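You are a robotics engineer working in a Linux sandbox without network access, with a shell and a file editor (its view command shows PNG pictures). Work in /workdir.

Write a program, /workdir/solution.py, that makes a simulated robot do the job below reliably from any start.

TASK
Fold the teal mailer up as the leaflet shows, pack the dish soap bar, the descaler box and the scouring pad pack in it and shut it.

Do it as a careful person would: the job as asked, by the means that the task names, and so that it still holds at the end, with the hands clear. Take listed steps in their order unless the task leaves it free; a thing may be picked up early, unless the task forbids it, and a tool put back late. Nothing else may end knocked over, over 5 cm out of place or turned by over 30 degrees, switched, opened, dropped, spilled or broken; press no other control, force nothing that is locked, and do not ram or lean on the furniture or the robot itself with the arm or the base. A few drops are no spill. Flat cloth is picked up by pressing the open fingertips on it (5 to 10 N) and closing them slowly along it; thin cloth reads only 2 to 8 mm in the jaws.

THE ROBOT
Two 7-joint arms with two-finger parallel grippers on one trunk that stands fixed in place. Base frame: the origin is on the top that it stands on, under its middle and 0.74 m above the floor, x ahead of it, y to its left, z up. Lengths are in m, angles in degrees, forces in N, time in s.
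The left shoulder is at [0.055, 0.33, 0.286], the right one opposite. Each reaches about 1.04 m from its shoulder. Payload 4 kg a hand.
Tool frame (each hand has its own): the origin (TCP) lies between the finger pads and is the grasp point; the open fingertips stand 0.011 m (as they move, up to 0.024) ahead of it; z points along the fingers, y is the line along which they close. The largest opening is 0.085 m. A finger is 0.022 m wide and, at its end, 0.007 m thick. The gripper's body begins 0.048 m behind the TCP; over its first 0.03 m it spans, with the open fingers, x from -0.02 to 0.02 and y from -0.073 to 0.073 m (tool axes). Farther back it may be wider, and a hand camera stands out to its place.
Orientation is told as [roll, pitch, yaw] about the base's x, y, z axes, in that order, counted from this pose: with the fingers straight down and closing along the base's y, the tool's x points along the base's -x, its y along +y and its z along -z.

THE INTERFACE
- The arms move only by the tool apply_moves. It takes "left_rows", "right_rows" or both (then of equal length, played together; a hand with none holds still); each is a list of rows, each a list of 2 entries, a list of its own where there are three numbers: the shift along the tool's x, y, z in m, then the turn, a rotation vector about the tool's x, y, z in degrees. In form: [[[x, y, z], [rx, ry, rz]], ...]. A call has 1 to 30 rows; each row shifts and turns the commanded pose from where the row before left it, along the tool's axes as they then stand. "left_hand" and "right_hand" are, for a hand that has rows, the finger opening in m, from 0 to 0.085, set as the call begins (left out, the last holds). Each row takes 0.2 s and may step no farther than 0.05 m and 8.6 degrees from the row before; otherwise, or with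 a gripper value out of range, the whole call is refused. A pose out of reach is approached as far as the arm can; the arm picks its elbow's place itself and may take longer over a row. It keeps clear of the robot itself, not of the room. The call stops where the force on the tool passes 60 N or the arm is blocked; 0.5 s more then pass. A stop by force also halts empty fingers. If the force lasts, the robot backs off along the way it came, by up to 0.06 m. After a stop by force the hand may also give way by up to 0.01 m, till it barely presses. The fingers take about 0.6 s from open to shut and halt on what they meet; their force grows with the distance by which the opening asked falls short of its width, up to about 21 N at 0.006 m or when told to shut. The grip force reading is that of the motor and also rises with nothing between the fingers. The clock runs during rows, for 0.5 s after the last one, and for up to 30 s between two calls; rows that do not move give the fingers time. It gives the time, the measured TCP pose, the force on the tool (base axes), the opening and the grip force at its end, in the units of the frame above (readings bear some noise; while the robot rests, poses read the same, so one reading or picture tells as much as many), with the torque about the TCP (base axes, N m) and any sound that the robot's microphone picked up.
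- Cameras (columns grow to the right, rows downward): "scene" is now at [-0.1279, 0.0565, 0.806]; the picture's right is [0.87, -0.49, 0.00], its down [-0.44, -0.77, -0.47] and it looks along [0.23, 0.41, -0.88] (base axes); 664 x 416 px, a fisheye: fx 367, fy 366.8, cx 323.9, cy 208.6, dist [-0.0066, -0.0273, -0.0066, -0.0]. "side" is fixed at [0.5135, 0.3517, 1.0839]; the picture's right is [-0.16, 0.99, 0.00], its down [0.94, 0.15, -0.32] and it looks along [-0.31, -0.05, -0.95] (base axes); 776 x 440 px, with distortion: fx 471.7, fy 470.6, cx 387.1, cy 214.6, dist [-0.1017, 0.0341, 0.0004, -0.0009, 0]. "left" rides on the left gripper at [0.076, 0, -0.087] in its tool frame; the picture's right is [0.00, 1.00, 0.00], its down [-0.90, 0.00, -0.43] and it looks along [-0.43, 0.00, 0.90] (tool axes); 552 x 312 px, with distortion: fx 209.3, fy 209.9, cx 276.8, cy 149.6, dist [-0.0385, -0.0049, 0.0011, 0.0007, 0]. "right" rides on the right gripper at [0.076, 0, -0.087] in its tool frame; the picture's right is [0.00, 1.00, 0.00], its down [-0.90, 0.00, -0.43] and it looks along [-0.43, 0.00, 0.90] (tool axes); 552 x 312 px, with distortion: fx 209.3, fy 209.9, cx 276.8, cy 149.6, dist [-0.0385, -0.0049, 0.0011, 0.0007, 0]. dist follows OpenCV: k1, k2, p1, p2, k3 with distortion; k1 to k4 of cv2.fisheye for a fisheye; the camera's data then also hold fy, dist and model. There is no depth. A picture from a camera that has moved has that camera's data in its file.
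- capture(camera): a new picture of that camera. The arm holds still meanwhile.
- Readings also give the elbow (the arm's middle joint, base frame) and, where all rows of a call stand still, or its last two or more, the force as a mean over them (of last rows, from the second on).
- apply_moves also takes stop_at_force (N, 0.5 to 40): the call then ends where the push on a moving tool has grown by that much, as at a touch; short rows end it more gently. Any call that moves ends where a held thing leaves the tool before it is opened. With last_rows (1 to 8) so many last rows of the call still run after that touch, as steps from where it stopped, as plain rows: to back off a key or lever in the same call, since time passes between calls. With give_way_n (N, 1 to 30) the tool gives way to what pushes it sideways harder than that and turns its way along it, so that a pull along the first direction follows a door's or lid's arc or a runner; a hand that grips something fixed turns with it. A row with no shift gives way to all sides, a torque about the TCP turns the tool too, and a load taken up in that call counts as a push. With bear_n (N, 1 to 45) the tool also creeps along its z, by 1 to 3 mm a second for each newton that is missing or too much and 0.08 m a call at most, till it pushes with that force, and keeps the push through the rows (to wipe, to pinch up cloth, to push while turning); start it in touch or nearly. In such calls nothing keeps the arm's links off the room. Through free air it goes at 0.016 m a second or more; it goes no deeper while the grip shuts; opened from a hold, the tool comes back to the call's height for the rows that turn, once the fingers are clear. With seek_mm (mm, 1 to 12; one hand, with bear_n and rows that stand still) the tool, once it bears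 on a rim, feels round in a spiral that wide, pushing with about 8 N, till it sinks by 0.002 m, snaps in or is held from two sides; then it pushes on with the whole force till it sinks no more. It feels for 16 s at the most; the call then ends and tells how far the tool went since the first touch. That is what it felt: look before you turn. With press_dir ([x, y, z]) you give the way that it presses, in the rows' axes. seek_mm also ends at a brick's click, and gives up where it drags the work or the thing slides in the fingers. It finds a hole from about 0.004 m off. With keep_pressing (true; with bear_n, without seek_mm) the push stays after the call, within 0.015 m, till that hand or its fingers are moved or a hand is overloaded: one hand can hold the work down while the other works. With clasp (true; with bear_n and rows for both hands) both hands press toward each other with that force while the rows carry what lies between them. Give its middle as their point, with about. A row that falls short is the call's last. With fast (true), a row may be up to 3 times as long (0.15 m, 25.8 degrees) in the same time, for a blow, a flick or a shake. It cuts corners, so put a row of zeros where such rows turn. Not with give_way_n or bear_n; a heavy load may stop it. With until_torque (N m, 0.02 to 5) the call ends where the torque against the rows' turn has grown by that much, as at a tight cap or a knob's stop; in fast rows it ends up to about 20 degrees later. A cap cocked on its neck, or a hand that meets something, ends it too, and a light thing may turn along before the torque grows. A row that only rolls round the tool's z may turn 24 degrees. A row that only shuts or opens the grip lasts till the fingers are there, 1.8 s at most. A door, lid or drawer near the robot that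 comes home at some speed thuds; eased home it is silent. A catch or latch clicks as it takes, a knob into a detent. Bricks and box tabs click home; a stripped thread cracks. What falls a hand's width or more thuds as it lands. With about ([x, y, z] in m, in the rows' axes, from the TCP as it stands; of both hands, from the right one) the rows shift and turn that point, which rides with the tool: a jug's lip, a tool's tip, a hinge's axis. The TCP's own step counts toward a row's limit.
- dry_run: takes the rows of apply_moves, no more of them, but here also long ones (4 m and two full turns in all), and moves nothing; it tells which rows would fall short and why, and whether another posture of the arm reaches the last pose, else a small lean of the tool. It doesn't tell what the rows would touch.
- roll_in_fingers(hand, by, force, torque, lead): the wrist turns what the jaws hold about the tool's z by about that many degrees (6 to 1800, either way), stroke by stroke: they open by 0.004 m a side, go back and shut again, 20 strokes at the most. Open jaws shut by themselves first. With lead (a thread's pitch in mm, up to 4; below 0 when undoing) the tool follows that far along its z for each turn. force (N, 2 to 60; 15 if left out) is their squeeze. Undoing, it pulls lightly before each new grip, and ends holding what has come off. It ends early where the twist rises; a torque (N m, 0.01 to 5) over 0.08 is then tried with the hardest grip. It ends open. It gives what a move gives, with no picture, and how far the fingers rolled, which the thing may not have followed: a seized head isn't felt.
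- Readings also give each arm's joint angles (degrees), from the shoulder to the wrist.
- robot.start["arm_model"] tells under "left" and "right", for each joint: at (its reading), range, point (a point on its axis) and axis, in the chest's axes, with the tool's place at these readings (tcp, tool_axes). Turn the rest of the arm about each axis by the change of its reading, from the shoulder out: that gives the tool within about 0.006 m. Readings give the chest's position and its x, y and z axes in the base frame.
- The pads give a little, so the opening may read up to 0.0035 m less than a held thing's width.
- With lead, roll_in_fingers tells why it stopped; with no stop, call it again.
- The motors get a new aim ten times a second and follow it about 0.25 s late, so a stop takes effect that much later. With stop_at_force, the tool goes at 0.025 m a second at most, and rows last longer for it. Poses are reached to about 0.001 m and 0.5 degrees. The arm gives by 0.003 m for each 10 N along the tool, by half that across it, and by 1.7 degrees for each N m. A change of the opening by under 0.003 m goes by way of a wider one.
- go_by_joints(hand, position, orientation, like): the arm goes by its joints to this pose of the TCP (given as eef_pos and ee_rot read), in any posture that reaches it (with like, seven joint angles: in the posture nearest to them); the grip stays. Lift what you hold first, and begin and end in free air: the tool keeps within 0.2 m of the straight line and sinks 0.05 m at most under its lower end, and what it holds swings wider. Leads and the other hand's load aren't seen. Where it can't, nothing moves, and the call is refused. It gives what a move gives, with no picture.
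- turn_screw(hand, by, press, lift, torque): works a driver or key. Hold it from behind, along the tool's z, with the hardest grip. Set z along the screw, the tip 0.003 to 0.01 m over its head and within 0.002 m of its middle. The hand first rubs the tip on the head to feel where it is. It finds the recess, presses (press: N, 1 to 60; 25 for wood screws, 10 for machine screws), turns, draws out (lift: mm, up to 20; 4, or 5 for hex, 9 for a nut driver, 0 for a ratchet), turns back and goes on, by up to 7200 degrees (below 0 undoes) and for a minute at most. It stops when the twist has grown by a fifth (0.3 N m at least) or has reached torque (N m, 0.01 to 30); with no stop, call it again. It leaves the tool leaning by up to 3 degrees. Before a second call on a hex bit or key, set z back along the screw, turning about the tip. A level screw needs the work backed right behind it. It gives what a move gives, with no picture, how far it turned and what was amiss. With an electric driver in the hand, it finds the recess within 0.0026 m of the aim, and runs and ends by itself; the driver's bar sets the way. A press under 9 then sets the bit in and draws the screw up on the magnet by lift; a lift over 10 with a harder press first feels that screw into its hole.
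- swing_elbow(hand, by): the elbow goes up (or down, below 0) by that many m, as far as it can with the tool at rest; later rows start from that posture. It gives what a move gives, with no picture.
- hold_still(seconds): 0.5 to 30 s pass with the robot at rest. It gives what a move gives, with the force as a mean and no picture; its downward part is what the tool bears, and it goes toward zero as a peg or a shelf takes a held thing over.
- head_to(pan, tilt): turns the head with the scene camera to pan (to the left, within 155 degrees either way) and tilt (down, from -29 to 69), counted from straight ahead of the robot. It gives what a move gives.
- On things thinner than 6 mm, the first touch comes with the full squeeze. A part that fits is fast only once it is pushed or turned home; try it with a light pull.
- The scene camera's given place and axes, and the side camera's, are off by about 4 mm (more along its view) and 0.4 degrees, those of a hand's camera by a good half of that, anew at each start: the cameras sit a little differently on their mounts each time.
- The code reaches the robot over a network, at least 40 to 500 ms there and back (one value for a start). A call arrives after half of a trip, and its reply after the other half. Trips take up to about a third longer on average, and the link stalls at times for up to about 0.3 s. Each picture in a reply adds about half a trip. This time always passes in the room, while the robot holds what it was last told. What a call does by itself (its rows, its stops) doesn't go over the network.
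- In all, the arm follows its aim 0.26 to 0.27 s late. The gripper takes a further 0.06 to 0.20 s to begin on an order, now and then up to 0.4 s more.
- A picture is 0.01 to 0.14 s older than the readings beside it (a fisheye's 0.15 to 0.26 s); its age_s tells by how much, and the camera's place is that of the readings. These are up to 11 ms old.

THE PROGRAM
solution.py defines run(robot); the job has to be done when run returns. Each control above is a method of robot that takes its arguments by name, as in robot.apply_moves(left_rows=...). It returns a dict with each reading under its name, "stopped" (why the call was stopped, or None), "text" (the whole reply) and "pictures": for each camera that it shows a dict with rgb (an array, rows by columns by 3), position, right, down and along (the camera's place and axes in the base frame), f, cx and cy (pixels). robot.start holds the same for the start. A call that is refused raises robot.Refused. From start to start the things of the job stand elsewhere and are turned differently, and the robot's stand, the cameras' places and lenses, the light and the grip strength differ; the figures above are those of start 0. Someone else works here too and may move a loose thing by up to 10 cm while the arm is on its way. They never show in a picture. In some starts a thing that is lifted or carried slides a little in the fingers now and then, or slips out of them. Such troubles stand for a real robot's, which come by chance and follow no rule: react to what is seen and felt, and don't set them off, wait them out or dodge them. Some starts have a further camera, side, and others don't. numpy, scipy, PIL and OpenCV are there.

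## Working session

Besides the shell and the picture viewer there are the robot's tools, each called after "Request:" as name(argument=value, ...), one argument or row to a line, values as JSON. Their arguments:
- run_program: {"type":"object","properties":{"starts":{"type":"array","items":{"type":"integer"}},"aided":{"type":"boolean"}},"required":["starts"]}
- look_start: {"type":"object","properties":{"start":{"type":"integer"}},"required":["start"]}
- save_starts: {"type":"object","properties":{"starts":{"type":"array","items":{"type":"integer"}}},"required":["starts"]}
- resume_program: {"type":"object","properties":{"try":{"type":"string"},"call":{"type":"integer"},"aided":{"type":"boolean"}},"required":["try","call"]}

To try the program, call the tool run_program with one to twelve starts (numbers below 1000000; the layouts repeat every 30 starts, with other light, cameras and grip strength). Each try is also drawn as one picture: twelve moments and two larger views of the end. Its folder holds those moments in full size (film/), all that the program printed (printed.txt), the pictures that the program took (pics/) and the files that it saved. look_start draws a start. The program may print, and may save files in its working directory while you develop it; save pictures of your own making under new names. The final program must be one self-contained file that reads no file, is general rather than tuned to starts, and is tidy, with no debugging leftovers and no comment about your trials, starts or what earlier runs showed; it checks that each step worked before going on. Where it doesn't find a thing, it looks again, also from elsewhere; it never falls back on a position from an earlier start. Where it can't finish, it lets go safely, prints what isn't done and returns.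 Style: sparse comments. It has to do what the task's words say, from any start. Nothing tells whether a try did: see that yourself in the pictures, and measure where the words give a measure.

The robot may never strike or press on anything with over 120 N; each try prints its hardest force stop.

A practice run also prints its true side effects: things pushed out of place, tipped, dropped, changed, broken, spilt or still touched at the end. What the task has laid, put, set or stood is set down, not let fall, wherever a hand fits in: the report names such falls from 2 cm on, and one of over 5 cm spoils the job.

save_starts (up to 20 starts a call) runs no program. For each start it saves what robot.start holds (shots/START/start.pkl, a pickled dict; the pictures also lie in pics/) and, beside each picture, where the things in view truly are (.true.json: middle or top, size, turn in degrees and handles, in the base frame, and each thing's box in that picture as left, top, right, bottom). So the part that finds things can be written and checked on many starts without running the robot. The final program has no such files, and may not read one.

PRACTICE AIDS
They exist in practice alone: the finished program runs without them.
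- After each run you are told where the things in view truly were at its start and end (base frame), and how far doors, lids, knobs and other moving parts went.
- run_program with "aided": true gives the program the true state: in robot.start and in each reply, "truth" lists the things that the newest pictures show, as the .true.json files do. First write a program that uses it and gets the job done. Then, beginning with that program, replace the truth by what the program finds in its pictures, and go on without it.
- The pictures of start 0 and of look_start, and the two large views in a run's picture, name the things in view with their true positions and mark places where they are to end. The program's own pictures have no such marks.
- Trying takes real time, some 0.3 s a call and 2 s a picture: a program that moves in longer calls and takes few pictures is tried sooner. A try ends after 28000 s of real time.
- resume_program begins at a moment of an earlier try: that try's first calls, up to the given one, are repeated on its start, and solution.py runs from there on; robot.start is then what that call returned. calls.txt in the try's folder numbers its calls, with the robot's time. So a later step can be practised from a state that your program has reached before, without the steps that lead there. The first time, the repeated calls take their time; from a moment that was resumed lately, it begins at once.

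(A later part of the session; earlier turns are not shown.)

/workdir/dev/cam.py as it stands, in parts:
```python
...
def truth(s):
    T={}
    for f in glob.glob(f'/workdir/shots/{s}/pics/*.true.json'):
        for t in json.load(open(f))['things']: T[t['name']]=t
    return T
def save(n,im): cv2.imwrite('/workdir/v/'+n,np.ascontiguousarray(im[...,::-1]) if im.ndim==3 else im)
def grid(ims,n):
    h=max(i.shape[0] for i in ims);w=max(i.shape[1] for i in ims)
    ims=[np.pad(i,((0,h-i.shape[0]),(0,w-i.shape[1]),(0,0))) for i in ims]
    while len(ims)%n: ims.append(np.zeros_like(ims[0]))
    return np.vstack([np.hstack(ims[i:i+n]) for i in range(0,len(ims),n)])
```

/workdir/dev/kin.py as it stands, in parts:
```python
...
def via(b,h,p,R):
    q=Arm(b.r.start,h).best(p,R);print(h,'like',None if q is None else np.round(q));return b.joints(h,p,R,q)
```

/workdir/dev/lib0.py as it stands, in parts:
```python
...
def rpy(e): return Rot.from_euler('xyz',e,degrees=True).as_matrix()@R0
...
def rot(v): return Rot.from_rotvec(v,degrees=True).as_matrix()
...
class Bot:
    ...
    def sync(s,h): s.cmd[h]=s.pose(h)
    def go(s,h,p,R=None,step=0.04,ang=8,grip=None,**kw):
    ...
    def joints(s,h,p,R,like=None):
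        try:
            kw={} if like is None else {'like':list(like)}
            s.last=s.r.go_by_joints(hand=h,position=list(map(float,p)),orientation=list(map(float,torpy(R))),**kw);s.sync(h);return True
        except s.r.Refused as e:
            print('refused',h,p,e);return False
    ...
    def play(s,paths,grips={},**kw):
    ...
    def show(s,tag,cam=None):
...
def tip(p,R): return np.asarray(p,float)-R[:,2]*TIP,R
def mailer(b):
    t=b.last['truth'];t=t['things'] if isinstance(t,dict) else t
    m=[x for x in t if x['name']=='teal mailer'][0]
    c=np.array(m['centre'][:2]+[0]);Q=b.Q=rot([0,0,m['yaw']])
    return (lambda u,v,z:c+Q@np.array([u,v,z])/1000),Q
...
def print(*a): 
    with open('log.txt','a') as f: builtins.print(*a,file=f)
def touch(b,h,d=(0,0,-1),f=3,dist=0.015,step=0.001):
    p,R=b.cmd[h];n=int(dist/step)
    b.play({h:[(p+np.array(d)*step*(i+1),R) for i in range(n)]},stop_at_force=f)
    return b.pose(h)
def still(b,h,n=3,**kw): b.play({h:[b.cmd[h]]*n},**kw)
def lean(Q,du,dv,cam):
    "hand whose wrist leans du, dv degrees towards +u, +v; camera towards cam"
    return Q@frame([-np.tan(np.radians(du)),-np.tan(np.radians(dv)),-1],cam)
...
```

View /workdir/start0/pics/000_scene.png

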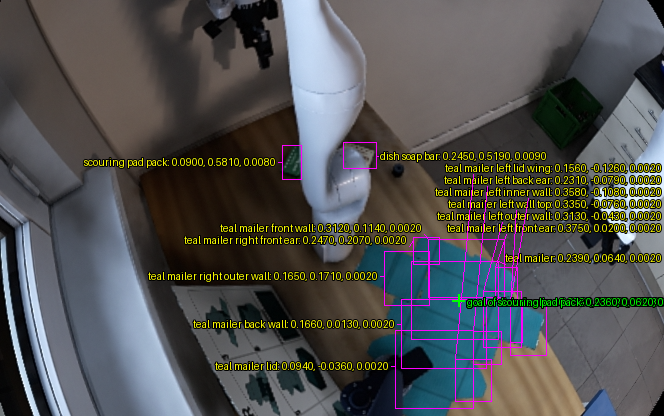

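View /workdir/shots/3/pics/000_side.png

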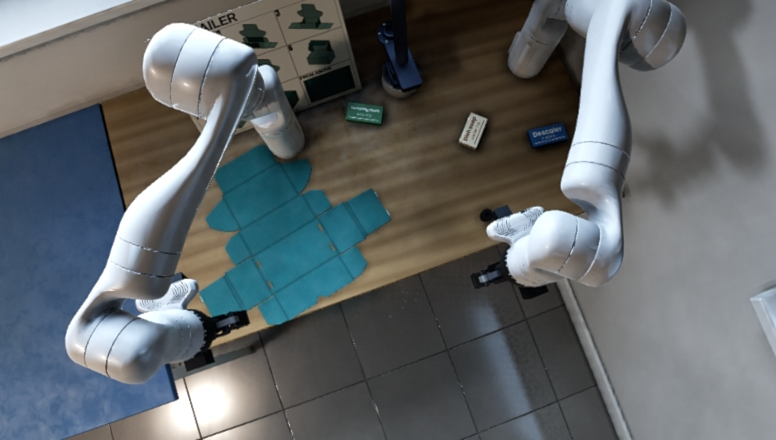

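```bash
cd /workdir; ls v shots/3 shots/3/pics runs/012_start3; cat dev/cam.py dev/pics.py dev/log; cat runs/010_start3/log.txt runs/011_start3/log.txt; cat dev/e3.py
```

```text
runs/012_start3:
calls.txt
film
film.png
log.txt
pics
printed.txt
solution.py

shots/3:
pics
start.pkl

shots/3/pics:
000_left.json
000_left.png
000_left.true.json
000_right.json
000_right.png
000_right.true.json
000_scene.json
000_scene.png
000_scene.true.json
000_side.json
000_side.png
000_side.true.json

v:
a.png
import numpy as np, cv2, json, pickle, glob
def project(p, P):
    P=np.asarray(P,float)-np.asarray(p['position'])
    x=P@np.asarray(p['right']);y=P@np.asarray(p['down']);z=P@np.asarray(p['along'])
    d=p.get('dist',[0]*5)
    if p.get('model')=='fisheye':
        r=np.hypot(x,y)+1e-12; th=np.arctan2(r,z); t2=th*th
        td=th*(1+d[0]*t2+d[1]*t2**2+d[2]*t2**3+d[3]*t2**4)
        a=x/r*td;b=y/r*td; ok=th<1.35
    else:
        zz=np.maximum(z,1e-6);a=x/zz;b=y/zz;r2=a*a+b*b; ok=(z>0.01)&(r2<4)
        k=1+d[0]*r2+d[1]*r2**2+d[4]*r2**3
        a,b=a*k+2*d[2]*a*b+d[3]*(r2+2*a*a), b*k+d[2]*(r2+2*b*b)+2*d[3]*a*b
    u=p['f']*a+p['cx'];v=p.get('fy',p['f'])*b+p['cy']
    return np.stack([np.where(ok,u,-1e4),np.where(ok,v,-1e4)],-1)
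def ortho(p,x0,x1,y0,y1,res,z=0,org=(0,0),yaw=0):
    xs=np.arange(x0,x1,res);ys=np.arange(y0,y1,res)
    X,Y=np.meshgrid(xs,ys,indexing='ij')
    c,s=np.cos(np.radians(yaw)),np.sin(np.radians(yaw))
    uv=project(p,np.stack([org[0]+c*X-s*Y,org[1]+s*X+c*Y,np.full_like(X,z)],-1)).astype(np.float32)
    return cv2.remap(np.ascontiguousarray(p['rgb']),uv[...,0],uv[...,1],cv2.INTER_CUBIC)
def load(path):
    p=json.load(open(path.replace('.png','.json')));p['rgb']=cv2.imread(path)[...,::-1].copy();return p
def start(s): return pickle.load(open(f'/workdir/shots/{s}/start.pkl','rb'))
def truth(s):
    T={}
    for f in glob.glob(f'/workdir/shots/{s}/pics/*.true.json'):
        for t in json.load(open(f))['things']: T[t['name']]=t
    return T
def save(n,im): cv2.imwrite('/workdir/v/'+n,np.ascontiguousarray(im[...,::-1]) if im.ndim==3 else im)
def grid(ims,n):
    h=max(i.shape[0] for i in ims);w=max(i.shape[1] for i in ims)
    ims=[np.pad(i,((0,h-i.shape[0]),(0,w-i.shape[1]),(0,0))) for i in ims]
    while len(ims)%n: ims.append(np.zeros_like(ims[0]))
    return np.vstack([np.hstack(ims[i:i+n]) for i in range(0,len(ims),n)])
import sys,os; sys.path.insert(0,'/workdir/dev')
from cam import *
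# usage: pics.py run cols scale [names or slice]
runs=sorted(glob.glob('/workdir/runs/*'),key=lambda d:int(os.path.basename(d).split('_')[0]))
r=sys.argv[1];d=runs[int(r)] if r.startswith('-') else [x for x in runs if int(os.path.basename(x).split('_')[0])==int(r)][0]
fs=[f for f in sorted(glob.glob(d+'/pics/*.png')) if not os.path.basename(f).startswith('000')]
print(d,' '.join(f'{i}:'+os.path.basename(f)[:-4] for i,f in enumerate(fs)) if len(sys.argv)<5 else len(fs))
if len(sys.argv)>4:
    sel=[]
    for a in sys.argv[4:]:
        sel+= eval(f'fs[{a}]') if ':' in a else [f for f in fs if a in os.path.basename(f)] if a.isalpha() else [fs[int(a)]]
else: sel=fs
ims=[]
for f in sel:
    im=cv2.imread(f)[...,::-1];k=float(sys.argv[3])*552/im.shape[1]
    im=cv2.resize(im,None,fx=k,fy=k,interpolation=cv2.INTER_CUBIC if k>1 else cv2.INTER_AREA)
    im=(255*(im/255.)**0.7).astype(np.uint8)
    cv2.putText(im,f'{fs.index(f)}:'+os.path.basename(f)[:-4],(3,14),0,0.5,(255,255,0),1);ims.append(im)
save('a.png',grid(ims,int(sys.argv[2])))
#!/bin/bash
d=$(ls -d /workdir/runs/* | sort -V | tail -${1:-1} | head -1); echo $d; cat $d/log.txt
left like [  72.   48.   -8.  100.  140.   26. -148.]
hold 18.7 FL [ 6.2  1.1 14.8] FR [ 0.1  0.1 -0.1] eR [-0.1  0.   0.2] M[0.345, -0.4, 0.002] 102.0 t0 
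right like [ -7.  33.  -7. 109.   6.  39.   8.]
down 31.6 FL [ 6.5  1.5 20.6] FR [-0.8  0.2  0. ] eR [0. 0. 0.] M[0.345, -0.401, 0.002] 102.0 t0 
[  24.6 -128.9    0. ]
edge 33.9 FL [ 6.1  1.7 19. ] FR [-0.3 -0.5 -0.3] eR [0. 0. 0.] M[0.345, -0.401, 0.002] 102.0 t0 
[ 2.460e+01 -1.253e+02  1.000e-01]
a60 37.6 FL [ 5.6  4.  19.7] FR [ 0.5 -0.   0.4] eR [ 0.8  0.3 -0.3] M[0.343, -0.403, 0.002] 102.0 t0 fw=12
[ 24.6 -89.9  62.1]
rel 39.1 FL [ 4.2  4.1 20.1] FR [ 0.8 -0.3  1.3] eR [ 1.2  1.  -0.5] M[0.343, -0.403, 0.002] 102.0 t0 fw=12
go right [ 0.4681736  -0.34826013  0.02791548] -> time_s: 43.3
left_eef_pos: [0.2785, -0.3583, 0.0253]
left_ee_rot: [0.8, 54.2, 119.1]
left_wrist_force: [-5.7, 3.6, 20.2]
left_still pressing with: 20
left_torque: [-0.14, -0.01, -0.05]
left_gripper_width: 0.0
left_grip_force: 16.2
left_joint angles: [66.0, 61.8, -18.4, 98.5, 148.6, 40.5, -149.7]
left_elbow: [0.2173, -0.0051, 0.4865]
right_eef_pos: [0.4744, -0.3472, 0.0329]
right_ee_rot: [0.6, -54.9, -168.3]
right_wrist_force: [12.2, 1.6, 2.3]
right_torque: [0.02, -0.09, 0.01]
right_gripper_width: 0.0
right_grip_force: 15.7
right_joint angles: [4.7, 75.2, 4.5, 50.4, 4.9, 108.7, 9.8]
right_elbow: [0.464, -0.3022, 0.3924]
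right joints allow a turn about the tool's z of: [210.0, -190.0]
chest position: [-0.0001, 0.0002, 0.2858]
chest axes: [[1.0, 0.0, 0.0002], [0.0, 1.0, -0.0003], [-0.0002, 0.0003, 1.0]]
head pan, tilt: [-11.9, 68.8]
v-105 45.0 FL [ 4.   5.1 19.2] FR [ -0.3 -12.8   2.8] eR [-0.2 -0.1  0.2] M[0.34, -0.404, 0.002] 102.0 t0 fw=14
v-85 48.0 FL [ 3.5  9.2 19.3] FR [ -2.7 -17.8   2.7] eR [ 2.9  0.4 -0.2] M[0.32, -0.41, 0.002] 103.0 t0 fw=6
go right [ 0.42904769 -0.3565766   0.02791548] -> time_s: 49.4
left_eef_pos: [0.2749, -0.3604, 0.0254]
left_ee_rot: [1.2, 54.2, 119.1]
left_wrist_force: [-8.9, 0.7, 19.8]
left_still pressing with: 20
left_torque: [-0.19, 0.1, -0.09]
left_gripper_width: 0.0
left_grip_force: 16.4
left_joint angles: [66.1, 61.8, -18.6, 98.3, 148.7, 40.3, -149.6]
left_elbow: [0.2131, -0.0058, 0.4843]
right_eef_pos: [0.4222, -0.3574, 0.0256]
right_ee_rot: [-0.5, -59.8, -167.8]
right_wrist_force: [-0.3, 0.1, 1.6]
right_torque: [-0.03, -0.01, 0.02]
right_gripper_width: 0.0
right_grip_force: 16.1
right_joint angles: [4.3, 73.6, 4.4, 61.7, 5.4, 103.8, 9.6]
right_elbow: [0.4648, -0.3056, 0.4035]
right joints allow a turn about the tool's z of: [220.0, -190.0]
chest position: [-0.0001, 0.0002, 0.2858]
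chest axes: [[1.0, -0.0001, 0.0002], [0.0001, 1.0, -0.0003], [-0.0002, 0.0003, 1.0]]
head pan, tilt: [-11.9, 68.8]
v-65 51.1 FL [ 2.   8.  19.2] FR [ 0.2 -0.1  1.9] eR [ 0.5 -0.1 -0.2] M[0.305, -0.414, 0.002] 103.0 t0 fw=1
v-85 54.2 FL [ 2.   7.8 19.5] FR [-0.  -0.2 -0.1] eR [ 0.7 -0.1 -0.3] M[0.305, -0.414, 0.002] 103.0 t0 fw=9
go right [ 0.50240876 -0.34098322  0.02791548] -> time_s: 55.9
left_eef_pos: [0.2758, -0.3602, 0.0252]
left_ee_rot: [1.3, 54.4, 119.1]
left_wrist_force: [-7.6, -0.5, 19.4]
left_still pressing with: 20
left_torque: [-0.2, 0.09, -0.09]
left_gripper_width: 0.0
left_grip_force: 15.8
left_joint angles: [65.9, 62.0, -18.8, 98.4, 149.1, 40.7, -149.8]
left_elbow: [0.2158, -0.007, 0.488]
right_eef_pos: [0.4873, -0.3444, 0.0274]
right_ee_rot: [0.2, -59.2, -168.0]
right_wrist_force: [-0.2, 0.8, 0.0]
right_torque: [0.03, 0.03, -0.02]
right_gripper_width: 0.0
right_grip_force: 20.9
right_joint angles: [5.8, 81.9, 8.5, 38.5, 2.5, 118.0, 12.2]
right_elbow: [0.4775, -0.2957, 0.3451]
right hand out of reach, approached as far as the arm can: row 5 (row 5: joint 6 at its end (1 is at the shoulder); short by 0.008 m and 0.0 degrees)
right joints allow a turn about the tool's z of: [190.0, -170.0]
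chest position: [0.0, 0.0002, 0.2858]
chest axes: [[1.0, 0.0, 0.0002], [0.0, 1.0, -0.0002], [-0.0002, 0.0002, 1.0]]
head pan, tilt: [-11.9, 68.8]
v-140 57.7 FL [ 1.7  7.7 19.6] FR [-0.1 -0.1 -0. ] eR [-0.3  0.1  0. ] M[0.305, -0.414, 0.002] 103.0 t0 fw=9
go right [ 0.41730992 -0.35907154  0.02791548] -> time_s: 60.3
left_eef_pos: [0.2756, -0.3601, 0.0252]
left_ee_rot: [1.3, 54.4, 119.2]
left_wrist_force: [-8.9, 1.2, 20.3]
left_still pressing with: 20
left_torque: [-0.22, 0.07, -0.07]
left_gripper_width: 0.0
left_grip_force: 16.4
left_joint angles: [66.0, 62.0, -18.8, 98.4, 149.0, 40.7, -149.8]
left_elbow: [0.2158, -0.007, 0.488]
right_eef_pos: [0.4252, -0.358, 0.0305]
right_ee_rot: [-0.1, -57.4, -167.5]
right_wrist_force: [15.8, 1.7, 3.2]
right_torque: [0.05, -0.24, 0.05]
right_gripper_width: 0.0
right_grip_force: 16.0
right_joint angles: [6.1, 71.4, 8.0, 64.0, 3.4, 101.2, 11.9]
right_elbow: [0.4555, -0.2933, 0.42]
right joints allow a turn about the tool's z of: [230.0, -200.0]
chest position: [-0.0001, 0.0002, 0.2858]
chest axes: [[1.0, 0.0, 0.0002], [0.0, 1.0, -0.0003], [-0.0002, 0.0003, 1.0]]
head pan, tilt: [-11.9, 68.8]
v-53 62.0 FL [ 2.1  7.7 19.6] FR [ -1.9 -15.5   2.8] eR [-0.1  0.  -0.2] M[0.294, -0.417, 0.002] 103.0 t0 fw=7
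v-65 64.7 FL [ 2.3  8.  19.7] FR [ -3.2 -10.9   2.1] eR [-3.1 -1.2 -1. ] M[0.294, -0.417, 0.002] 103.0 t0 fw=5
go right [ 0.44861065 -0.35241836  0.02791548] -> time_s: 66.0
left_eef_pos: [0.2756, -0.3601, 0.0252]
left_ee_rot: [1.3, 54.4, 119.1]
left_wrist_force: [-8.3, 0.1, 19.5]
left_still pressing with: 20
left_torque: [-0.19, 0.03, -0.12]
left_gripper_width: 0.0
left_grip_force: 15.5
left_joint angles: [65.9, 62.0, -18.8, 98.4, 149.1, 40.7, -149.8]
left_elbow: [0.2158, -0.007, 0.488]
right_eef_pos: [0.4402, -0.3542, 0.0248]
right_ee_rot: [0.1, -60.3, -168.6]
right_wrist_force: [-0.2, -0.8, 0.6]
right_torque: [0.03, -0.02, -0.03]
right_gripper_width: 0.0
right_grip_force: 21.0
right_joint angles: [5.8, 76.2, 8.2, 55.4, 2.8, 108.0, 11.5]
right_elbow: [0.4658, -0.2948, 0.3859]
right joints allow a turn about the tool's z of: [220.0, -190.0]
chest position: [0.0, 0.0002, 0.2858]
chest axes: [[1.0, 0.0, 0.0002], [0.0, 1.0, -0.0002], [-0.0002, 0.0002, 1.0]]
head pan, tilt: [-11.9, 68.8]
v-85 67.7 FL [ 2.1  8.  19.7] FR [ 0.   0.2 -0.1] eR [ 0.1  0.5 -0.3] M[0.294, -0.417, 0.002] 103.0 t0 fw=8
go right [ 0.50240876 -0.34098322  0.02791548] -> time_s: 69.7
left_eef_pos: [0.2757, -0.3601, 0.0252]
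left_ee_rot: [1.2, 54.4, 119.1]
left_wrist_force: [-7.6, 0.9, 19.9]
left_still pressing with: 20
left_torque: [-0.2, 0.06, -0.09]
left_gripper_width: 0.0
left_grip_force: 16.0
left_joint angles: [65.9, 62.0, -18.8, 98.4, 149.1, 40.7, -149.8]
left_elbow: [0.2158, -0.007, 0.488]
right_eef_pos: [0.4846, -0.3445, 0.0267]
right_ee_rot: [0.1, -59.1, -168.0]
right_wrist_force: [0.1, -0.5, -1.0]
right_torque: [0.0, -0.01, 0.01]
right_gripper_width: 0.0
right_grip_force: 20.8
right_joint angles: [5.7, 81.5, 8.2, 39.7, 2.6, 117.3, 12.0]
right_elbow: [0.4736, -0.294, 0.3473]
right hand out of reach, approached as far as the arm can: row 6 (row 6: joint 6 at its end (1 is at the shoulder); short by 0.009 m and 0.0 degrees)
right joints allow a turn about the tool's z of: [190.0, -170.0]
chest position: [0.0, 0.0002, 0.2858]
chest axes: [[1.0, 0.0, 0.0002], [0.0, 1.0, -0.0002], [-0.0002, 0.0002, 1.0]]
head pan, tilt: [-11.9, 68.8]
v-140 71.4 FL [ 2.   7.7 19.6] FR [ 0.  -0.2  0. ] eR [-0.1 -0.1  0.1] M[0.294, -0.417, 0.002] 103.0 t0 fw=8
go right [ 0.404594   -0.36177439  0.02791548] -> time_s: 74.2
left_eef_pos: [0.2735, -0.3604, 0.0254]
left_ee_rot: [1.7, 54.5, 119.2]
left_wrist_force: [-9.0, 1.1, 20.7]
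left_still pressing with: 20
left_torque: [-0.18, 0.1, -0.13]
left_gripper_width: 0.0
left_grip_force: 15.8
left_joint angles: [65.7, 62.1, -19.1, 98.7, 149.8, 41.0, -150.2]
left_elbow: [0.2182, -0.0052, 0.4839]
right_eef_pos: [0.4135, -0.3598, 0.0324]
right_ee_rot: [0.6, -57.6, -168.1]
right_wrist_force: [16.5, 2.1, 4.2]
right_torque: [0.0, -0.26, 0.02]
right_gripper_width: 0.0
right_grip_force: 16.1
right_joint angles: [6.9, 70.2, 9.5, 67.4, 2.7, 99.3, 12.4]
right_elbow: [0.4526, -0.2859, 0.4279]
right joints allow a turn about the tool's z of: [230.0, -200.0]
chest position: [-0.0001, 0.0002, 0.2858]
chest axes: [[1.0, 0.0, 0.0002], [0.0, 1.0, -0.0003], [-0.0002, 0.0003, 1.0]]
head pan, tilt: [-11.9, 68.8]
v-40 76.0 FL [ 2.7  9.4 19.7] FR [ -2.2 -16.3   3.2] eR [ 0.  -0.1 -0.1] M[0.283, -0.419, 0.002] 103.0 t0 fw=9
v-53 78.7 FL [ 2.7  9.4 20. ] FR [ -1.2 -12.6   2.2] eR [-2.6 -0.5 -0.8] M[0.283, -0.419, 0.002] 103.0 t0 fw=5
go right [ 0.42904769 -0.3565766   0.02791548] -> time_s: 79.8
left_eef_pos: [0.2751, -0.3602, 0.0253]
left_ee_rot: [1.3, 54.3, 119.1]
left_wrist_force: [-7.5, -0.1, 19.8]
left_still pressing with: 20
left_torque: [-0.2, 0.05, -0.11]
left_gripper_width: 0.0
left_grip_force: 16.2
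left_joint angles: [65.9, 62.0, -18.8, 98.5, 149.1, 40.7, -149.8]
left_elbow: [0.2162, -0.0045, 0.4838]
right_eef_pos: [0.4198, -0.3584, 0.0243]
right_ee_rot: [-0.7, -60.6, -167.7]
right_wrist_force: [0.7, -0.4, -0.1]
right_torque: [0.03, 0.0, 0.03]
right_gripper_width: 0.0
right_grip_force: 20.6
right_joint angles: [6.4, 74.2, 9.4, 61.8, 2.3, 104.0, 12.6]
right_elbow: [0.4607, -0.2907, 0.4005]
right joints allow a turn about the tool's z of: [220.0, -190.0]
chest position: [0.0, 0.0002, 0.2858]
chest axes: [[1.0, 0.0, 0.0002], [0.0, 1.0, -0.0003], [-0.0002, 0.0003, 1.0]]
head pan, tilt: [-11.9, 68.8]
v-65 81.5 FL [ 2.3  7.9 19.8] FR [ 0.1 -0.1  0.1] eR [0.1 0.1 0.1] M[0.284, -0.419, 0.002] 102.0 t0 fw=8
v-85 84.6 FL [ 2.3  7.7 19.7] FR [-0.2  0.2 -0. ] eR [-0.2  0.4 -0.8] M[0.285, -0.419, 0.002] 102.0 t0 fw=8
go right [ 0.50240876 -0.34098322  0.02791548] -> time_s: 86.3
left_eef_pos: [0.2754, -0.3602, 0.0253]
left_ee_rot: [1.3, 54.4, 119.1]
left_wrist_force: [-8.0, 0.4, 19.5]
left_still pressing with: 20
left_torque: [-0.18, 0.07, -0.09]
left_gripper_width: 0.0
left_grip_force: 16.1
left_joint angles: [65.9, 62.0, -18.8, 98.4, 149.1, 40.7, -149.8]
left_elbow: [0.2162, -0.0045, 0.4838]
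right_eef_pos: [0.4884, -0.3451, 0.0274]
right_ee_rot: [0.2, -58.4, -168.5]
right_wrist_force: [0.5, 0.5, 0.6]
right_torque: [-0.02, 0.02, 0.04]
right_gripper_width: 0.0
right_grip_force: 21.9
right_joint angles: [5.1, 81.4, 6.7, 39.0, 3.4, 117.3, 11.2]
right_elbow: [0.4751, -0.2981, 0.3522]
right hand out of reach, approached as far as the arm can: row 5 (row 5: joint 6 at its end (1 is at the shoulder); short by 0.006 m and 1.0 degrees)
right joints allow a turn about the tool's z of: [190.0, -170.0]
chest position: [0.0, 0.0002, 0.2858]
chest axes: [[1.0, 0.0, 0.0002], [0.0, 1.0, -0.0002], [-0.0002, 0.0002, 1.0]]
head pan, tilt: [-11.9, 68.8]
v-140 88.1 FL [ 2.2  7.7 19.8] FR [-0.4  0.1 -0. ] eR [0.1 0.3 0.3] M[0.285, -0.419, 0.002] 102.0 t0 fw=8
go right [ 0.38992179 -0.36489306  0.02791548] -> time_s: 91.3
left_eef_pos: [0.2733, -0.3609, 0.0253]
left_ee_rot: [1.3, 54.1, 119.0]
left_wrist_force: [-9.8, 0.2, 18.8]
left_still pressing with: 20
left_torque: [-0.25, 0.14, -0.1]
left_gripper_width: 0.0
left_grip_force: 16.6
left_joint angles: [66.1, 61.8, -18.8, 98.3, 148.7, 40.3, -149.5]
left_elbow: [0.2165, -0.0037, 0.486]
right_eef_pos: [0.4003, -0.3627, 0.0309]
right_ee_rot: [0.4, -57.1, -167.9]
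right_wrist_force: [20.2, 1.6, 3.0]
right_torque: [0.04, -0.38, 0.05]
right_gripper_width: 0.0
right_grip_force: 16.0
right_joint angles: [5.3, 68.6, 6.2, 71.4, 4.8, 96.3, 10.4]
right_elbow: [0.449, -0.3005, 0.4411]
right joints allow a turn about the tool's z of: [230.0, -200.0]
chest position: [-0.0001, 0.0002, 0.2858]
chest axes: [[1.0, 0.0, 0.0002], [0.0, 1.0, -0.0003], [-0.0002, 0.0003, 1.0]]
head pan, tilt: [-11.9, 68.8]
v-25 93.0 FL [ 2.3  9.8 19.3] FR [ -2.7 -19.4   2.7] eR [-0.1  0.   0.1] M[0.27, -0.422, 0.002] 102.0 t0 fw=6
v-40 96.0 FL [ 2.3  9.5 19.6] FR [ -1.9 -14.5   2.2] eR [-3.2 -1.   0.2] M[0.27, -0.422, 0.002] 102.0 t0 fw=4
go right [ 0.41730992 -0.35907154  0.02791548] -> time_s: 97.2
left_eef_pos: [0.2755, -0.3603, 0.0253]
left_ee_rot: [1.2, 54.4, 119.1]
left_wrist_force: [-8.2, 0.7, 18.2]
left_still pressing with: 20
left_torque: [-0.2, 0.06, -0.1]
left_gripper_width: 0.0
left_grip_force: 16.0
left_joint angles: [65.9, 62.0, -18.8, 98.4, 149.0, 40.7, -149.7]
left_elbow: [0.2142, -0.0054, 0.486]
right_eef_pos: [0.4067, -0.3603, 0.0259]
right_ee_rot: [-0.3, -60.9, -168.1]
right_wrist_force: [0.7, 1.0, 1.1]
right_torque: [0.03, 0.0, 0.0]
right_gripper_width: 0.0
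right_grip_force: 16.4
right_joint angles: [5.1, 72.8, 6.3, 65.4, 4.4, 102.0, 10.5]
right_elbow: [0.464, -0.2991, 0.4102]
right joints allow a turn about the tool's z of: [230.0, -200.0]
chest position: [0.0, 0.0002, 0.2858]
chest axes: [[1.0, 0.0, 0.0002], [0.0, 1.0, -0.0002], [-0.0002, 0.0002, 1.0]]
head pan, tilt: [-11.9, 68.8]
v-53 98.9 FL [ 2.   7.8 19. ] FR [-0.  -1.   0.6] eR [ 0.1  0.  -0.1] M[0.272, -0.422, 0.002] 102.0 t0 fw=8
v-65 102.0 FL [ 1.9  7.6 19. ] FR [-0.3 -0.1  0. ] eR [-0.1 -0.4 -0.6] M[0.272, -0.422, 0.002] 102.0 t0 fw=8
go right [ 0.50240876 -0.34098322  0.02791548] -> time_s: 104.1
left_eef_pos: [0.2759, -0.3603, 0.0253]
left_ee_rot: [1.2, 54.4, 119.1]
left_wrist_force: [-7.6, 0.6, 19.1]
left_still pressing with: 20
left_torque: [-0.2, 0.07, -0.06]
left_gripper_width: 0.0
left_grip_force: 15.5
left_joint angles: [65.9, 62.0, -18.8, 98.4, 149.0, 40.7, -149.7]
left_elbow: [0.2207, -0.0062, 0.4844]
right_eef_pos: [0.4853, -0.3446, 0.0278]
right_ee_rot: [-0.3, -59.1, -167.6]
right_wrist_force: [-0.2, -0.2, 0.4]
right_torque: [0.0, 0.01, 0.01]
right_gripper_width: 0.0
right_grip_force: 21.3
right_joint angles: [6.7, 81.6, 11.7, 39.4, 0.0, 117.5, 13.8]
right_elbow: [0.4715, -0.2878, 0.3468]
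right hand out of reach, approached as far as the arm can: row 7 (row 7: joint 6 at its end (1 is at the shoulder); short by 0.008 m and 0.0 degrees)
right joints allow a turn about the tool's z of: [190.0, -170.0]
chest position: [0.0, 0.0002, 0.2858]
chest axes: [[1.0, 0.0, 0.0002], [0.0, 1.0, -0.0002], [-0.0002, 0.0002, 1.0]]
head pan, tilt: [-11.9, 68.8]
v-140 105.8 FL [ 1.5  7.5 19. ] FR [ 0.1 -0.1 -0.1] eR [ 0.  -0.2  0. ] M[0.272, -0.422, 0.002] 102.0 t0 fw=8
wait 126.8 FL [ 1.5  6.9 18.8] FR [ 0. -0.  0.] eR [ 0.  -0.2  0. ] M[0.273, -0.422, 0.002] 102.0 t0 fw=8
right like [ -2.  69.   5.  48.   8. 106. -73.]
go right err 0.009 []
in 48.9 FL [ 5.2  5.1 20.1] FR [ -6.4 -13.    2.8] M338,-406,100 t0 fw=15
a20 53.0 FL [ 6.1  6.5 20.1] FR [ -8.6 -12.2   4. ] M331,-405,99 t0 fw=21
a30 57.0 FL [ 6.   6.5 20.4] FR [ -6.8 -10.8   3.8] M331,-405,99 t0 fw=29
a40 61.1 FL [ 6.1  6.5 20.5] FR [ -5.1 -10.3   4.3] M331,-405,99 t0 fw=37
a30 65.1 FL [ 6.   6.6 20.4] FR [ -5.7 -10.2   4.4] M331,-405,99 t0 fw=28
a20 69.2 FL [ 6.1  6.5 20.3] FR [ -6.4 -12.1   4.5] M331,-405,99 t0 fw=21
a10 73.3 FL [ 6.2  6.8 20.3] FR [ -6.5 -14.8   4.1] M331,-405,99 t0 fw=12
a40 77.3 FL [ 6.   6.8 20.2] FR [-4.4 -8.6  3.4] M330,-405,99 t0 fw=36
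a60 81.4 FL [ 6.2  6.7 20.3] FR [-2.4 -7.3  4.7] M330,-405,99 t0 fw=52
a50 85.5 FL [ 6.   6.6 20.2] FR [-3.  -7.1  4.8] M330,-405,99 t0 fw=45
a40 89.5 FL [ 5.8  6.6 20.2] FR [-3.3 -8.6  5.9] M330,-406,99 t0 fw=37
a30 93.6 FL [ 5.8  6.7 20. ] FR [-4.8 -9.4  5.2] M330,-406,99 t0 fw=28
a20 97.7 FL [ 5.9  6.7 20.3] FR [ -4.8 -11.6   4.7] M330,-406,99 t0 fw=20
a60 101.7 FL [ 5.7  6.8 20.2] FR [-2.6 -7.1  4.7] M330,-406,99 t0 fw=52
a75 105.8 FL [ 5.4  6.7 20.1] FR [-0.8 -6.3  7. ] M330,-406,99 t0 fw=65
a90 109.9 FL [ 5.2  6.7 19.9] FR [ 1.2 -5.3  9.9] M330,-406,99 t0 fw=78
a80 113.9 FL [ 5.1  6.5 19.9] FR [-0.7 -4.2  7.5] M330,-406,99 t0 fw=71
a70 118.0 FL [ 5.   6.5 19.8] FR [-2.1 -4.7  7. ] M330,-406,99 t0 fw=63
a60 122.0 FL [ 5.   6.5 19.8] FR [-2.5 -5.   5.7] M330,-406,99 t0 fw=54
a50 126.1 FL [ 5.1  6.4 19.8] FR [-4.  -6.   5.8] M330,-406,99 t0 fw=46
a40 130.2 FL [ 4.7  6.3 19.7] FR [-4.1 -6.5  5.6] M330,-406,99 t0 fw=38
a30 134.2 FL [ 5.1  6.7 19.9] FR [-4.7 -8.9  6. ] M330,-406,99 t0 fw=29
wait 154.9 FL [ 4.9  6.5 19.8] FR [-4.6 -8.8  5.9] M330,-406,99 t0 fw=29
a60 159.3 FL [ 4.7  6.5 19.8] FR [-1.1 -5.9  6.2] M330,-406,99 t0 fw=54
a80 163.4 FL [ 4.4  6.5 19.7] FR [-0.7 -5.1  7.9] M330,-406,99 t0 fw=70
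a90 167.4 FL [ 4.6  6.5 19.7] FR [-0.4 -4.4  9.8] M330,-406,99 t0 fw=78
a105 171.5 FL [ 4.3  6.5 19.7] FR [-0.  -2.9  0.5] M330,-406,99 t0 fw=94
a120 175.6 FL [ 4.   6.1 19.5] FR [ 0.5 -2.7  0.8] M331,-406,99 t0 fw=109
a100 179.9 FL [ 3.8  5.8 19.2] FR [ 0.1 -1.4 -0.6] M331,-407,99 t0 fw=90
a90 184.0 FL [ 3.5  5.8 19.2] FR [-0.1 -1.  -0.8] M331,-407,99 t0 fw=82
a80 188.1 FL [ 3.4  5.8 19. ] FR [-0.2 -0.6 -0.4] M331,-407,99 t0 fw=73
a60 192.2 FL [ 3.1  5.8 19. ] FR [-0.1  0.  -0.1] M331,-407,99 t0 fw=61
a50 196.2 FL [ 3.   5.6 18.9] FR [-0.2  0.1  0.1] M331,-407,99 t0 fw=61
a40 200.3 FL [ 2.8  5.2 18.7] FR [-0.2  0.  -0.1] M331,-407,99 t0 fw=61
wait 221.0 FL [ 2.6  5.  18.8] FR [-0.  0.  0.] M332,-407,99 t0 fw=61
def run(robot):
    b=Bot(robot);W,Q=mailer(b)
    RR=Q@frame([0,1,-1],[-1,0,0]);off=np.array([0,0,24])/1000
    def P(v,z,R=RR): return W(-55,v,z)-R@off,R
    via(b,'right',*P(-150,60))
    b.go('right',*P(-135,4.5))
    b.go('right',*P(-112,4.5),step=0.005);still(b,'right',6);b.show('in')
    def A(a): a=np.radians(a);return P(-52.5-58*np.cos(a)-6.5*np.sin(a),1.5+58*np.sin(a)-6.5*np.cos(a))
    a0=10
    for a in (20,30,40,30,20,10,40,60,50,40,30,20,60,75,90,80,70,60,50,40,30,'w',60,80,90,105,120,100,90,80,60,50,40,'w'):
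        if a=='w': b.last=robot.hold_still(seconds=20);b.show('wait','left');continue
        b.play({'right':[A(x) for x in np.linspace(a0,a,5)]});still(b,'right',8);b.show(f'a{a}','left' if a==120 else None);a0=a
```

```bash
cd /workdir
python3 - <<'E'
import sys;sys.path.insert(0,'dev')
from cam import *
T=truth(3)
for k,t in T.items():
    if 'mailer ' not in k: print(t)
E
cat dev/summ.py | head -30
```

```text
{'name': 'teal mailer', 'centre': [0.344, -0.399, 0.002], 'size': [0.186, 0.105, 0.003], 'yaw': 102.0, 'tilt': 0, 'foot_top_z': [0.0, 0.003], 'box': [-15, -84, 110, 40]}
{'name': 'dish soap bar', 'centre': [0.196, 0.122, 0.009], 'size': [0.085, 0.046, 0.017], 'yaw': 137.0, 'tilt': 0, 'foot_top_z': [0.0, 0.017], 'box': [355, -127, 371, -117]}
{'name': 'descaler box', 'centre': [0.27, 0.299, 0.008], 'size': [0.095, 0.045, 0.016], 'yaw': 84.0, 'tilt': 0, 'foot_top_z': [0.0, 0.016], 'box': [439, -111, 522, -45]}
{'name': 'scouring pad pack', 'centre': [0.06, -0.121, 0.008], 'size': [0.09, 0.048, 0.016], 'yaw': 62.0, 'tilt': 0, 'foot_top_z': [0.0, 0.016]}
{'name': 'union nut', 'centre': [0.41, 0.07, 0.013], 'size': [0.028, 0.028, 0.025], 'yaw': 92.0, 'tilt': 0, 'foot_top_z': [0.0, 0.025], 'box': [316, -2, 338, 23]}
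import pickle,json,glob,numpy as np
for s in range(40):
    st=pickle.load(open(f'shots/{s}/start.pkl','rb'))
    T={}
    for f in glob.glob(f'shots/{s}/pics/*.true.json'):
        for t in json.load(open(f))['things']: T[t['name']]=t
    m=T.get('teal mailer',{})
    print(s,m.get('centre'),m.get('size'),m.get('yaw'),T.get('teal mailer inside',{}).get('size'),'|',st['chest position'],st['arm_model']['left']['point'][0],st['arm_model']['right']['point'][0],list(st['pictures']),st['head pan, tilt'], st['left_eef_pos'],st['right_eef_pos'])
    print('     ',[(k,v['centre'],v['size'],v['yaw']) for k,v in T.items() if not k.startswith('teal')])
```

```bash
cd /workdir; cat > dev/lay.py <<'E'
import sys;sys.path.insert(0,'/workdir/dev')
from cam import *
H=[(0,-125),(90,-125),(90,-122),(113,-121),(136.6,-107),(136.6,-56),(93,-55),(166,-53.5),(173,-49),(245,-46.5),(245,46.5),(173,49),(166,53.5),(93,55),(136.6,56),(136.6,107),(113,121),(90,122),(82,128),(120,143),(144,172),(144,198),(120,218),(82,225),(80,292),(0,292)]
OUT=np.array(H+[(-u,v) for u,v in H[::-1]])/1000
def R2(a): a=np.radians(a);return np.array([[np.cos(a),-np.sin(a)],[np.sin(a),np.cos(a)]])
K=215
px=lambda P:np.int32(np.round(np.stack([(np.asarray(P)[...,1]+0.68)*K,(np.asarray(P)[...,0]+0.22)*K],-1)))
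DIAG=(4,8,9,10,14,16)
def draw(s,poses=()):
    T=truth(s);im=np.full((205,300,3),255,np.uint8);im[0]=im[:,0]=0
    n=np.array(T['union nut']['centre'][:2]) if 'union nut' in T else None
    if n is not None:
        d=np.array([1,-1])/2**.5 if s in DIAG else np.array([1,0.]);e=n+0.075*d;t=np.array([-d[1],d[0]])
        cv2.line(im,px(e-2*t),px(e+0.33*t),(150,100,0));cv2.line(im,px(e+0.33*t+d),px(e+0.33*t-d),(255,0,0));cv2.circle(im,px(n),3,(0,0,0),-1)
    m=T['teal mailer'];cv2.fillPoly(im,[px(OUT@R2(m['yaw']).T+m['centre'][:2])],(120,200,200))
    for p in poses: cv2.polylines(im,[px(OUT@R2(p[2]).T+p[:2])],True,(255,0,255))
    for c in((0,0),(.06,.33),(.06,-.33)):cv2.circle(im,px(c),int(.048*K),(90,90,90),1)
    for k,c in(('dish soap bar',(220,160,0)),('descaler box',(0,0,255)),('scouring pad pack',(0,140,0))):
        if k in T:
            t=T[k];cv2.fillPoly(im,[px(np.array([[1,1],[1,-1],[-1,-1],[-1,1]])*t['size'][:2]/2@R2(t['yaw']).T+t['centre'][:2])],c)
    cv2.putText(im,str(s),(3,14),0,0.5,(0,0,0));return im
if __name__=='__main__': save('a.png',grid([draw(s) for s in range(30)],5))
E
python3 dev/lay.py
```

```text
(no output)
```

View /workdir/v/a.png

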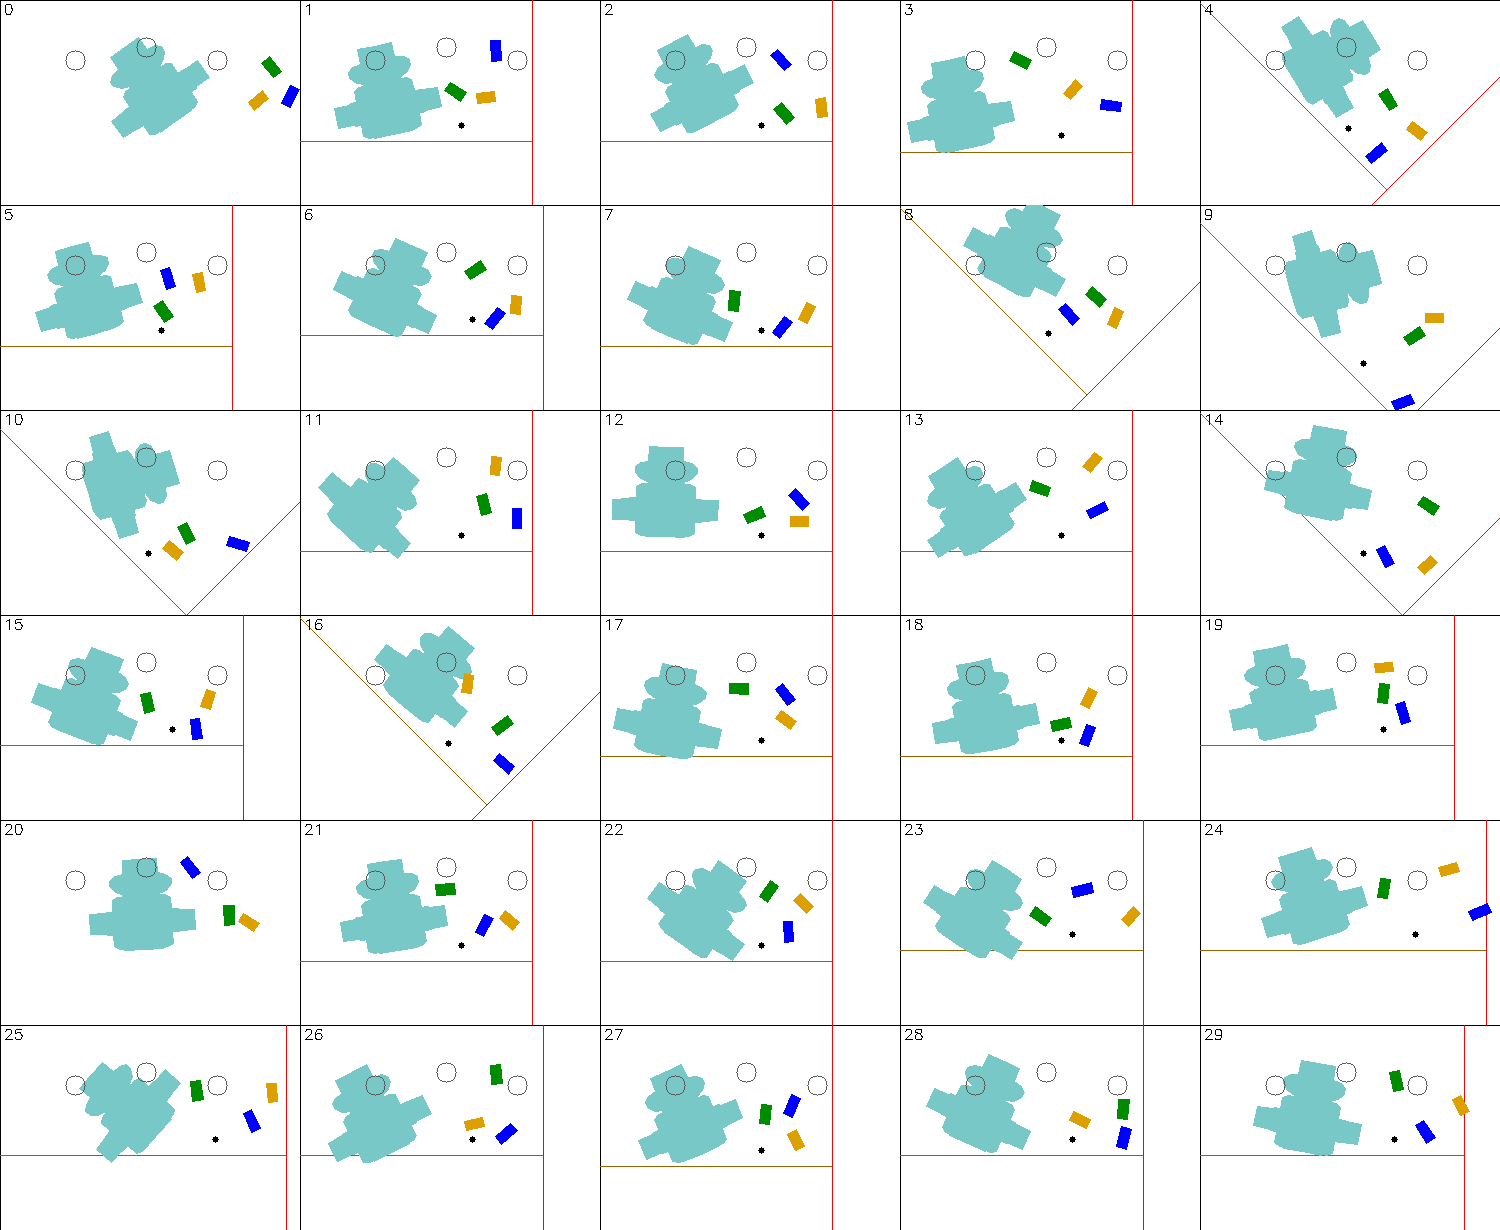

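```bash
cd /workdir; python3 - <<'E'
s=open('dev/kin.py').read()
s=s.replace("print(h,'like',None if q is None else np.round(q));return b.joints(h,p,R,q)","ok=b.joints(h,p,R,q);assert ok")
open('dev/kin.py','w').write(s)
E
cat > dev/e5.py <<'E'
def run(robot):
    b=Bot(robot);W,Q=mailer(b)
    via(b,'right',[0.45,-0.5,0.25],rpy([0,0,180]))
    RL=lean(Q,0,0,[0,-1,0])
    via(b,'left',*tip(W(0,30,80),RL));b.show('start','left')
    for g,n,d,a in((0.07,6,[0.03,0,0],0),(0.07,6,[0,0,0],-12),(0.07,15,[0.03,0,0],0),(0.07,15,[0,0,0],12),(0.07,3,[0,-0.03,0],0),(0.07,3,[0,0,0],-12),(0.085,8,[0,-0.03,0],0),(0.085,8,[0,0,0],12),(0,8,[0,-0.03,0],0)):
        p,R=b.cmd['left'];b.go('left',[p[0],p[1],0.034],grip=g)
        touch(b,'left',dist=0.025);still(b,'left',5,bear_n=n);b.sync('left');p,R=b.cmd['left']
        b.play({'left':[(p+np.array(d)*t,rot([0,0,a*t])@R) for t in np.linspace(0.1,1,10)]},bear_n=n);b.sync('left');b.show(f'drag {g} {n} {d} {a}')
E
cat dev/lib0.py dev/kin.py dev/e5.py > solution.py
```

```text
(no output)
```

Request:
run_program(
  starts=[20],
  aided=true,
)

```text
start 20: the program ran to its end; ended at 90 s after 39 calls; force stops 0; side effects: sink parcel is still touched; picture: runs/013_start20/film.png
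truly, at the start (base frame, m): teal mailer middle [0.253, -0.019, 0.002], turned 93.0 degrees; dish soap bar middle [0.254, 0.475, 0.009], turned 57.0 degrees; teal mailer inside top [0.249, -0.02, 0.003], turned 93.0 degrees; descaler box middle [-0.003, 0.202, 0.008], turned 38.0 degrees; scouring pad pack middle [0.221, 0.384, 0.008], turned -179.0 degrees; teal mailer front wall middle [0.342, -0.015, 0.002], turned to -0.0 degrees (shut 90.0, open 0.0); teal mailer right front ear middle [0.335, 0.098, 0.002], turned to -0.0 degrees (shut 90.0, open 0.0); teal mailer left front ear middle [0.346, -0.128, 0.002], turned to -0.0 degrees (shut 90.0, open 0.0); teal mailer right outer wall middle [0.247, 0.11, 0.002], turned to -0.0 degrees (shut 90.0, open 0.0); teal mailer right wall top middle [0.245, 0.15, 0.002], turned to 0.0 degrees (shut 90.0, open 0.0); teal mailer left outer wall middle [0.26, -0.149, 0.002], turned to -0.0 degrees (shut 90.0, open 0.0); teal mailer back wall middle [0.164, -0.024, 0.002], turned to -0.0 degrees (shut 90.0, open 0.0); teal mailer right inner wall middle [0.243, 0.189, 0.002], turned to 0.0 degrees (shut 90.0, open 0.0); teal mailer right back ear middle [0.16, 0.089, 0.002], turned to 0.0 degrees (shut 90.0, open 0.0); teal mailer left wall top middle [0.262, -0.189, 0.002], turned to 0.0 degrees (shut 90.0, open 0.0); teal mailer left back ear middle [0.171, -0.137, 0.002], turned to 0.0 degrees (shut 90.0, open 0.0)
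truly, at the end (base frame, m): teal mailer middle [0.3, -0.064, 0.002], turned 92.0 degrees; dish soap bar middle [0.254, 0.475, 0.009], turned 57.0 degrees; teal mailer inside top [0.296, -0.064, 0.003], turned 92.0 degrees; descaler box middle [-0.003, 0.202, 0.008], turned 38.0 degrees; scouring pad pack middle [0.221, 0.384, 0.008], turned -179.0 degrees; teal mailer left outer wall middle [0.305, -0.194, 0.002], turned to 0.0 degrees (shut 90.0, open 0.0); teal mailer back wall middle [0.211, -0.067, 0.002], turned to 0.0 degrees (shut 90.0, open 0.0); teal mailer left back ear middle [0.217, -0.18, 0.002], turned to 0.0 degrees (shut 90.0, open 0.0); teal mailer front wall middle [0.389, -0.06, 0.002], turned to 0.0 degrees (shut 90.0, open 0.0); teal mailer left front ear middle [0.392, -0.174, 0.002], turned to 0.0 degrees (shut 90.0, open 0.0); teal mailer left wall top middle [0.306, -0.233, 0.002], turned to -0.0 degrees (shut 90.0, open 0.0); teal mailer left inner wall middle [0.308, -0.273, 0.002], turned to 0.0 degrees (shut 90.0, open 0.0); teal mailer lid middle [0.124, -0.07, 0.002], turned to 0.0 degrees (shut 90.0, open 0.0); teal mailer left lid wing middle [0.129, -0.179, 0.002], turned to 0.2 degrees (shut 90.0, open 0.0); teal mailer right back ear middle [0.209, 0.046, 0.002], turned to 0.3 degrees (shut 90.0, open 0.0); teal mailer right outer wall middle [0.296, 0.066, 0.002], turned to 0.0 degrees (shut 90.0, open 0.0)
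truly, parts that move: teal mailer front wall turns from 90 (shut) to 0 (open) degrees: -0 at the start, -0 to -0 on the way, 0 at the end; teal mailer right front ear turns from 90 (shut) to 0 (open) degrees: -0 at the start, -0 to -0 on the way, 0 at the end; teal mailer left front ear turns from 90 (shut) to 0 (open) degrees: -0 at the start, -0 to -0 on the way, 0 at the end; teal mailer right outer wall turns from 90 (shut) to 0 (open) degrees: -0 at the start, -0 to 0.1 on the way, 0 at the end; teal mailer right wall top turns from 90 (shut) to 0 (open) degrees: 0 at the start, 0 to 0 on the way, -0 at the end; teal mailer left outer wall turns from 90 (shut) to 0 (open) degrees: -0 at the start, -0 to 0.1 on the way, 0 at the end; teal mailer back wall turns from 90 (shut) to 0 (open) degrees: -0 at the start, -0 to -0 on the way, 0 at the end; teal mailer right inner wall turns from 90 (shut) to 0 (open) degrees: 0 at the start, 0 to 0 on the way, 0 at the end
```

```bash
cd /workdir; dev/log | cut -c1-200 | head -40
```

```text
/workdir/runs/013_start20
start 10.9 FL [-0.5  0.1 -0.2] FR [0.  0.4 0.7] M253,-19,93 t0 
drag 0.07 6 [0.03, 0, 0] 0 20.3 FL [0.2 2.3 6.3] FR [-0.1 -0.5 -0.3] M274,-19,93 t0 
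drag 0.07 6 [0, 0, 0] -12 29.0 FL [-0.7  0.5  5.3] FR [-0.3 -0.3  0.1] M274,-19,93 t0 
drag 0.07 15 [0.03, 0, 0] 0 37.5 FL [ 0.1  4.8 11.1] FR [-0.3  0.3 -0.3] M298,-21,93 t0 
go left err 0.009 ['stopped in row 1 (left hand): the held thing left the tool; the commanded pose is now the measured one']
drag 0.07 15 [0, 0, 0] 12 45.4 FL [ 1.  -1.3 15.4] FR [ 0.3 -0.9  0.1] M298,-21,93 t0 
go left err 0.012 ['stopped in row 1 (left hand): the held thing left the tool; the commanded pose is now the measured one']
drag 0.07 3 [0, -0.03, 0] 0 52.6 FL [1.9 0.4 3.1] FR [0.1 0.3 0.2] M298,-31,93 t0 
drag 0.07 3 [0, 0, 0] -12 61.8 FL [0.6 0.5 4.3] FR [-0.2  0.3  0.3] M298,-31,93 t0 
drag 0.085 8 [0, -0.03, 0] 0 72.4 FL [ 3.6 -0.3  3.2] FR [0.1 0.7 0. ] M299,-47,92 t0 
drag 0.085 8 [0, 0, 0] 12 82.1 FL [ 0.5 -0.8  8.2] FR [ 0.6 -0.1 -0.5] M299,-47,92 t0 
drag 0 8 [0, -0.03, 0] 0 89.5 FL [3.5 0.  8. ] FR [-0.2  0.3  0. ] M300,-64,92 t0 
```

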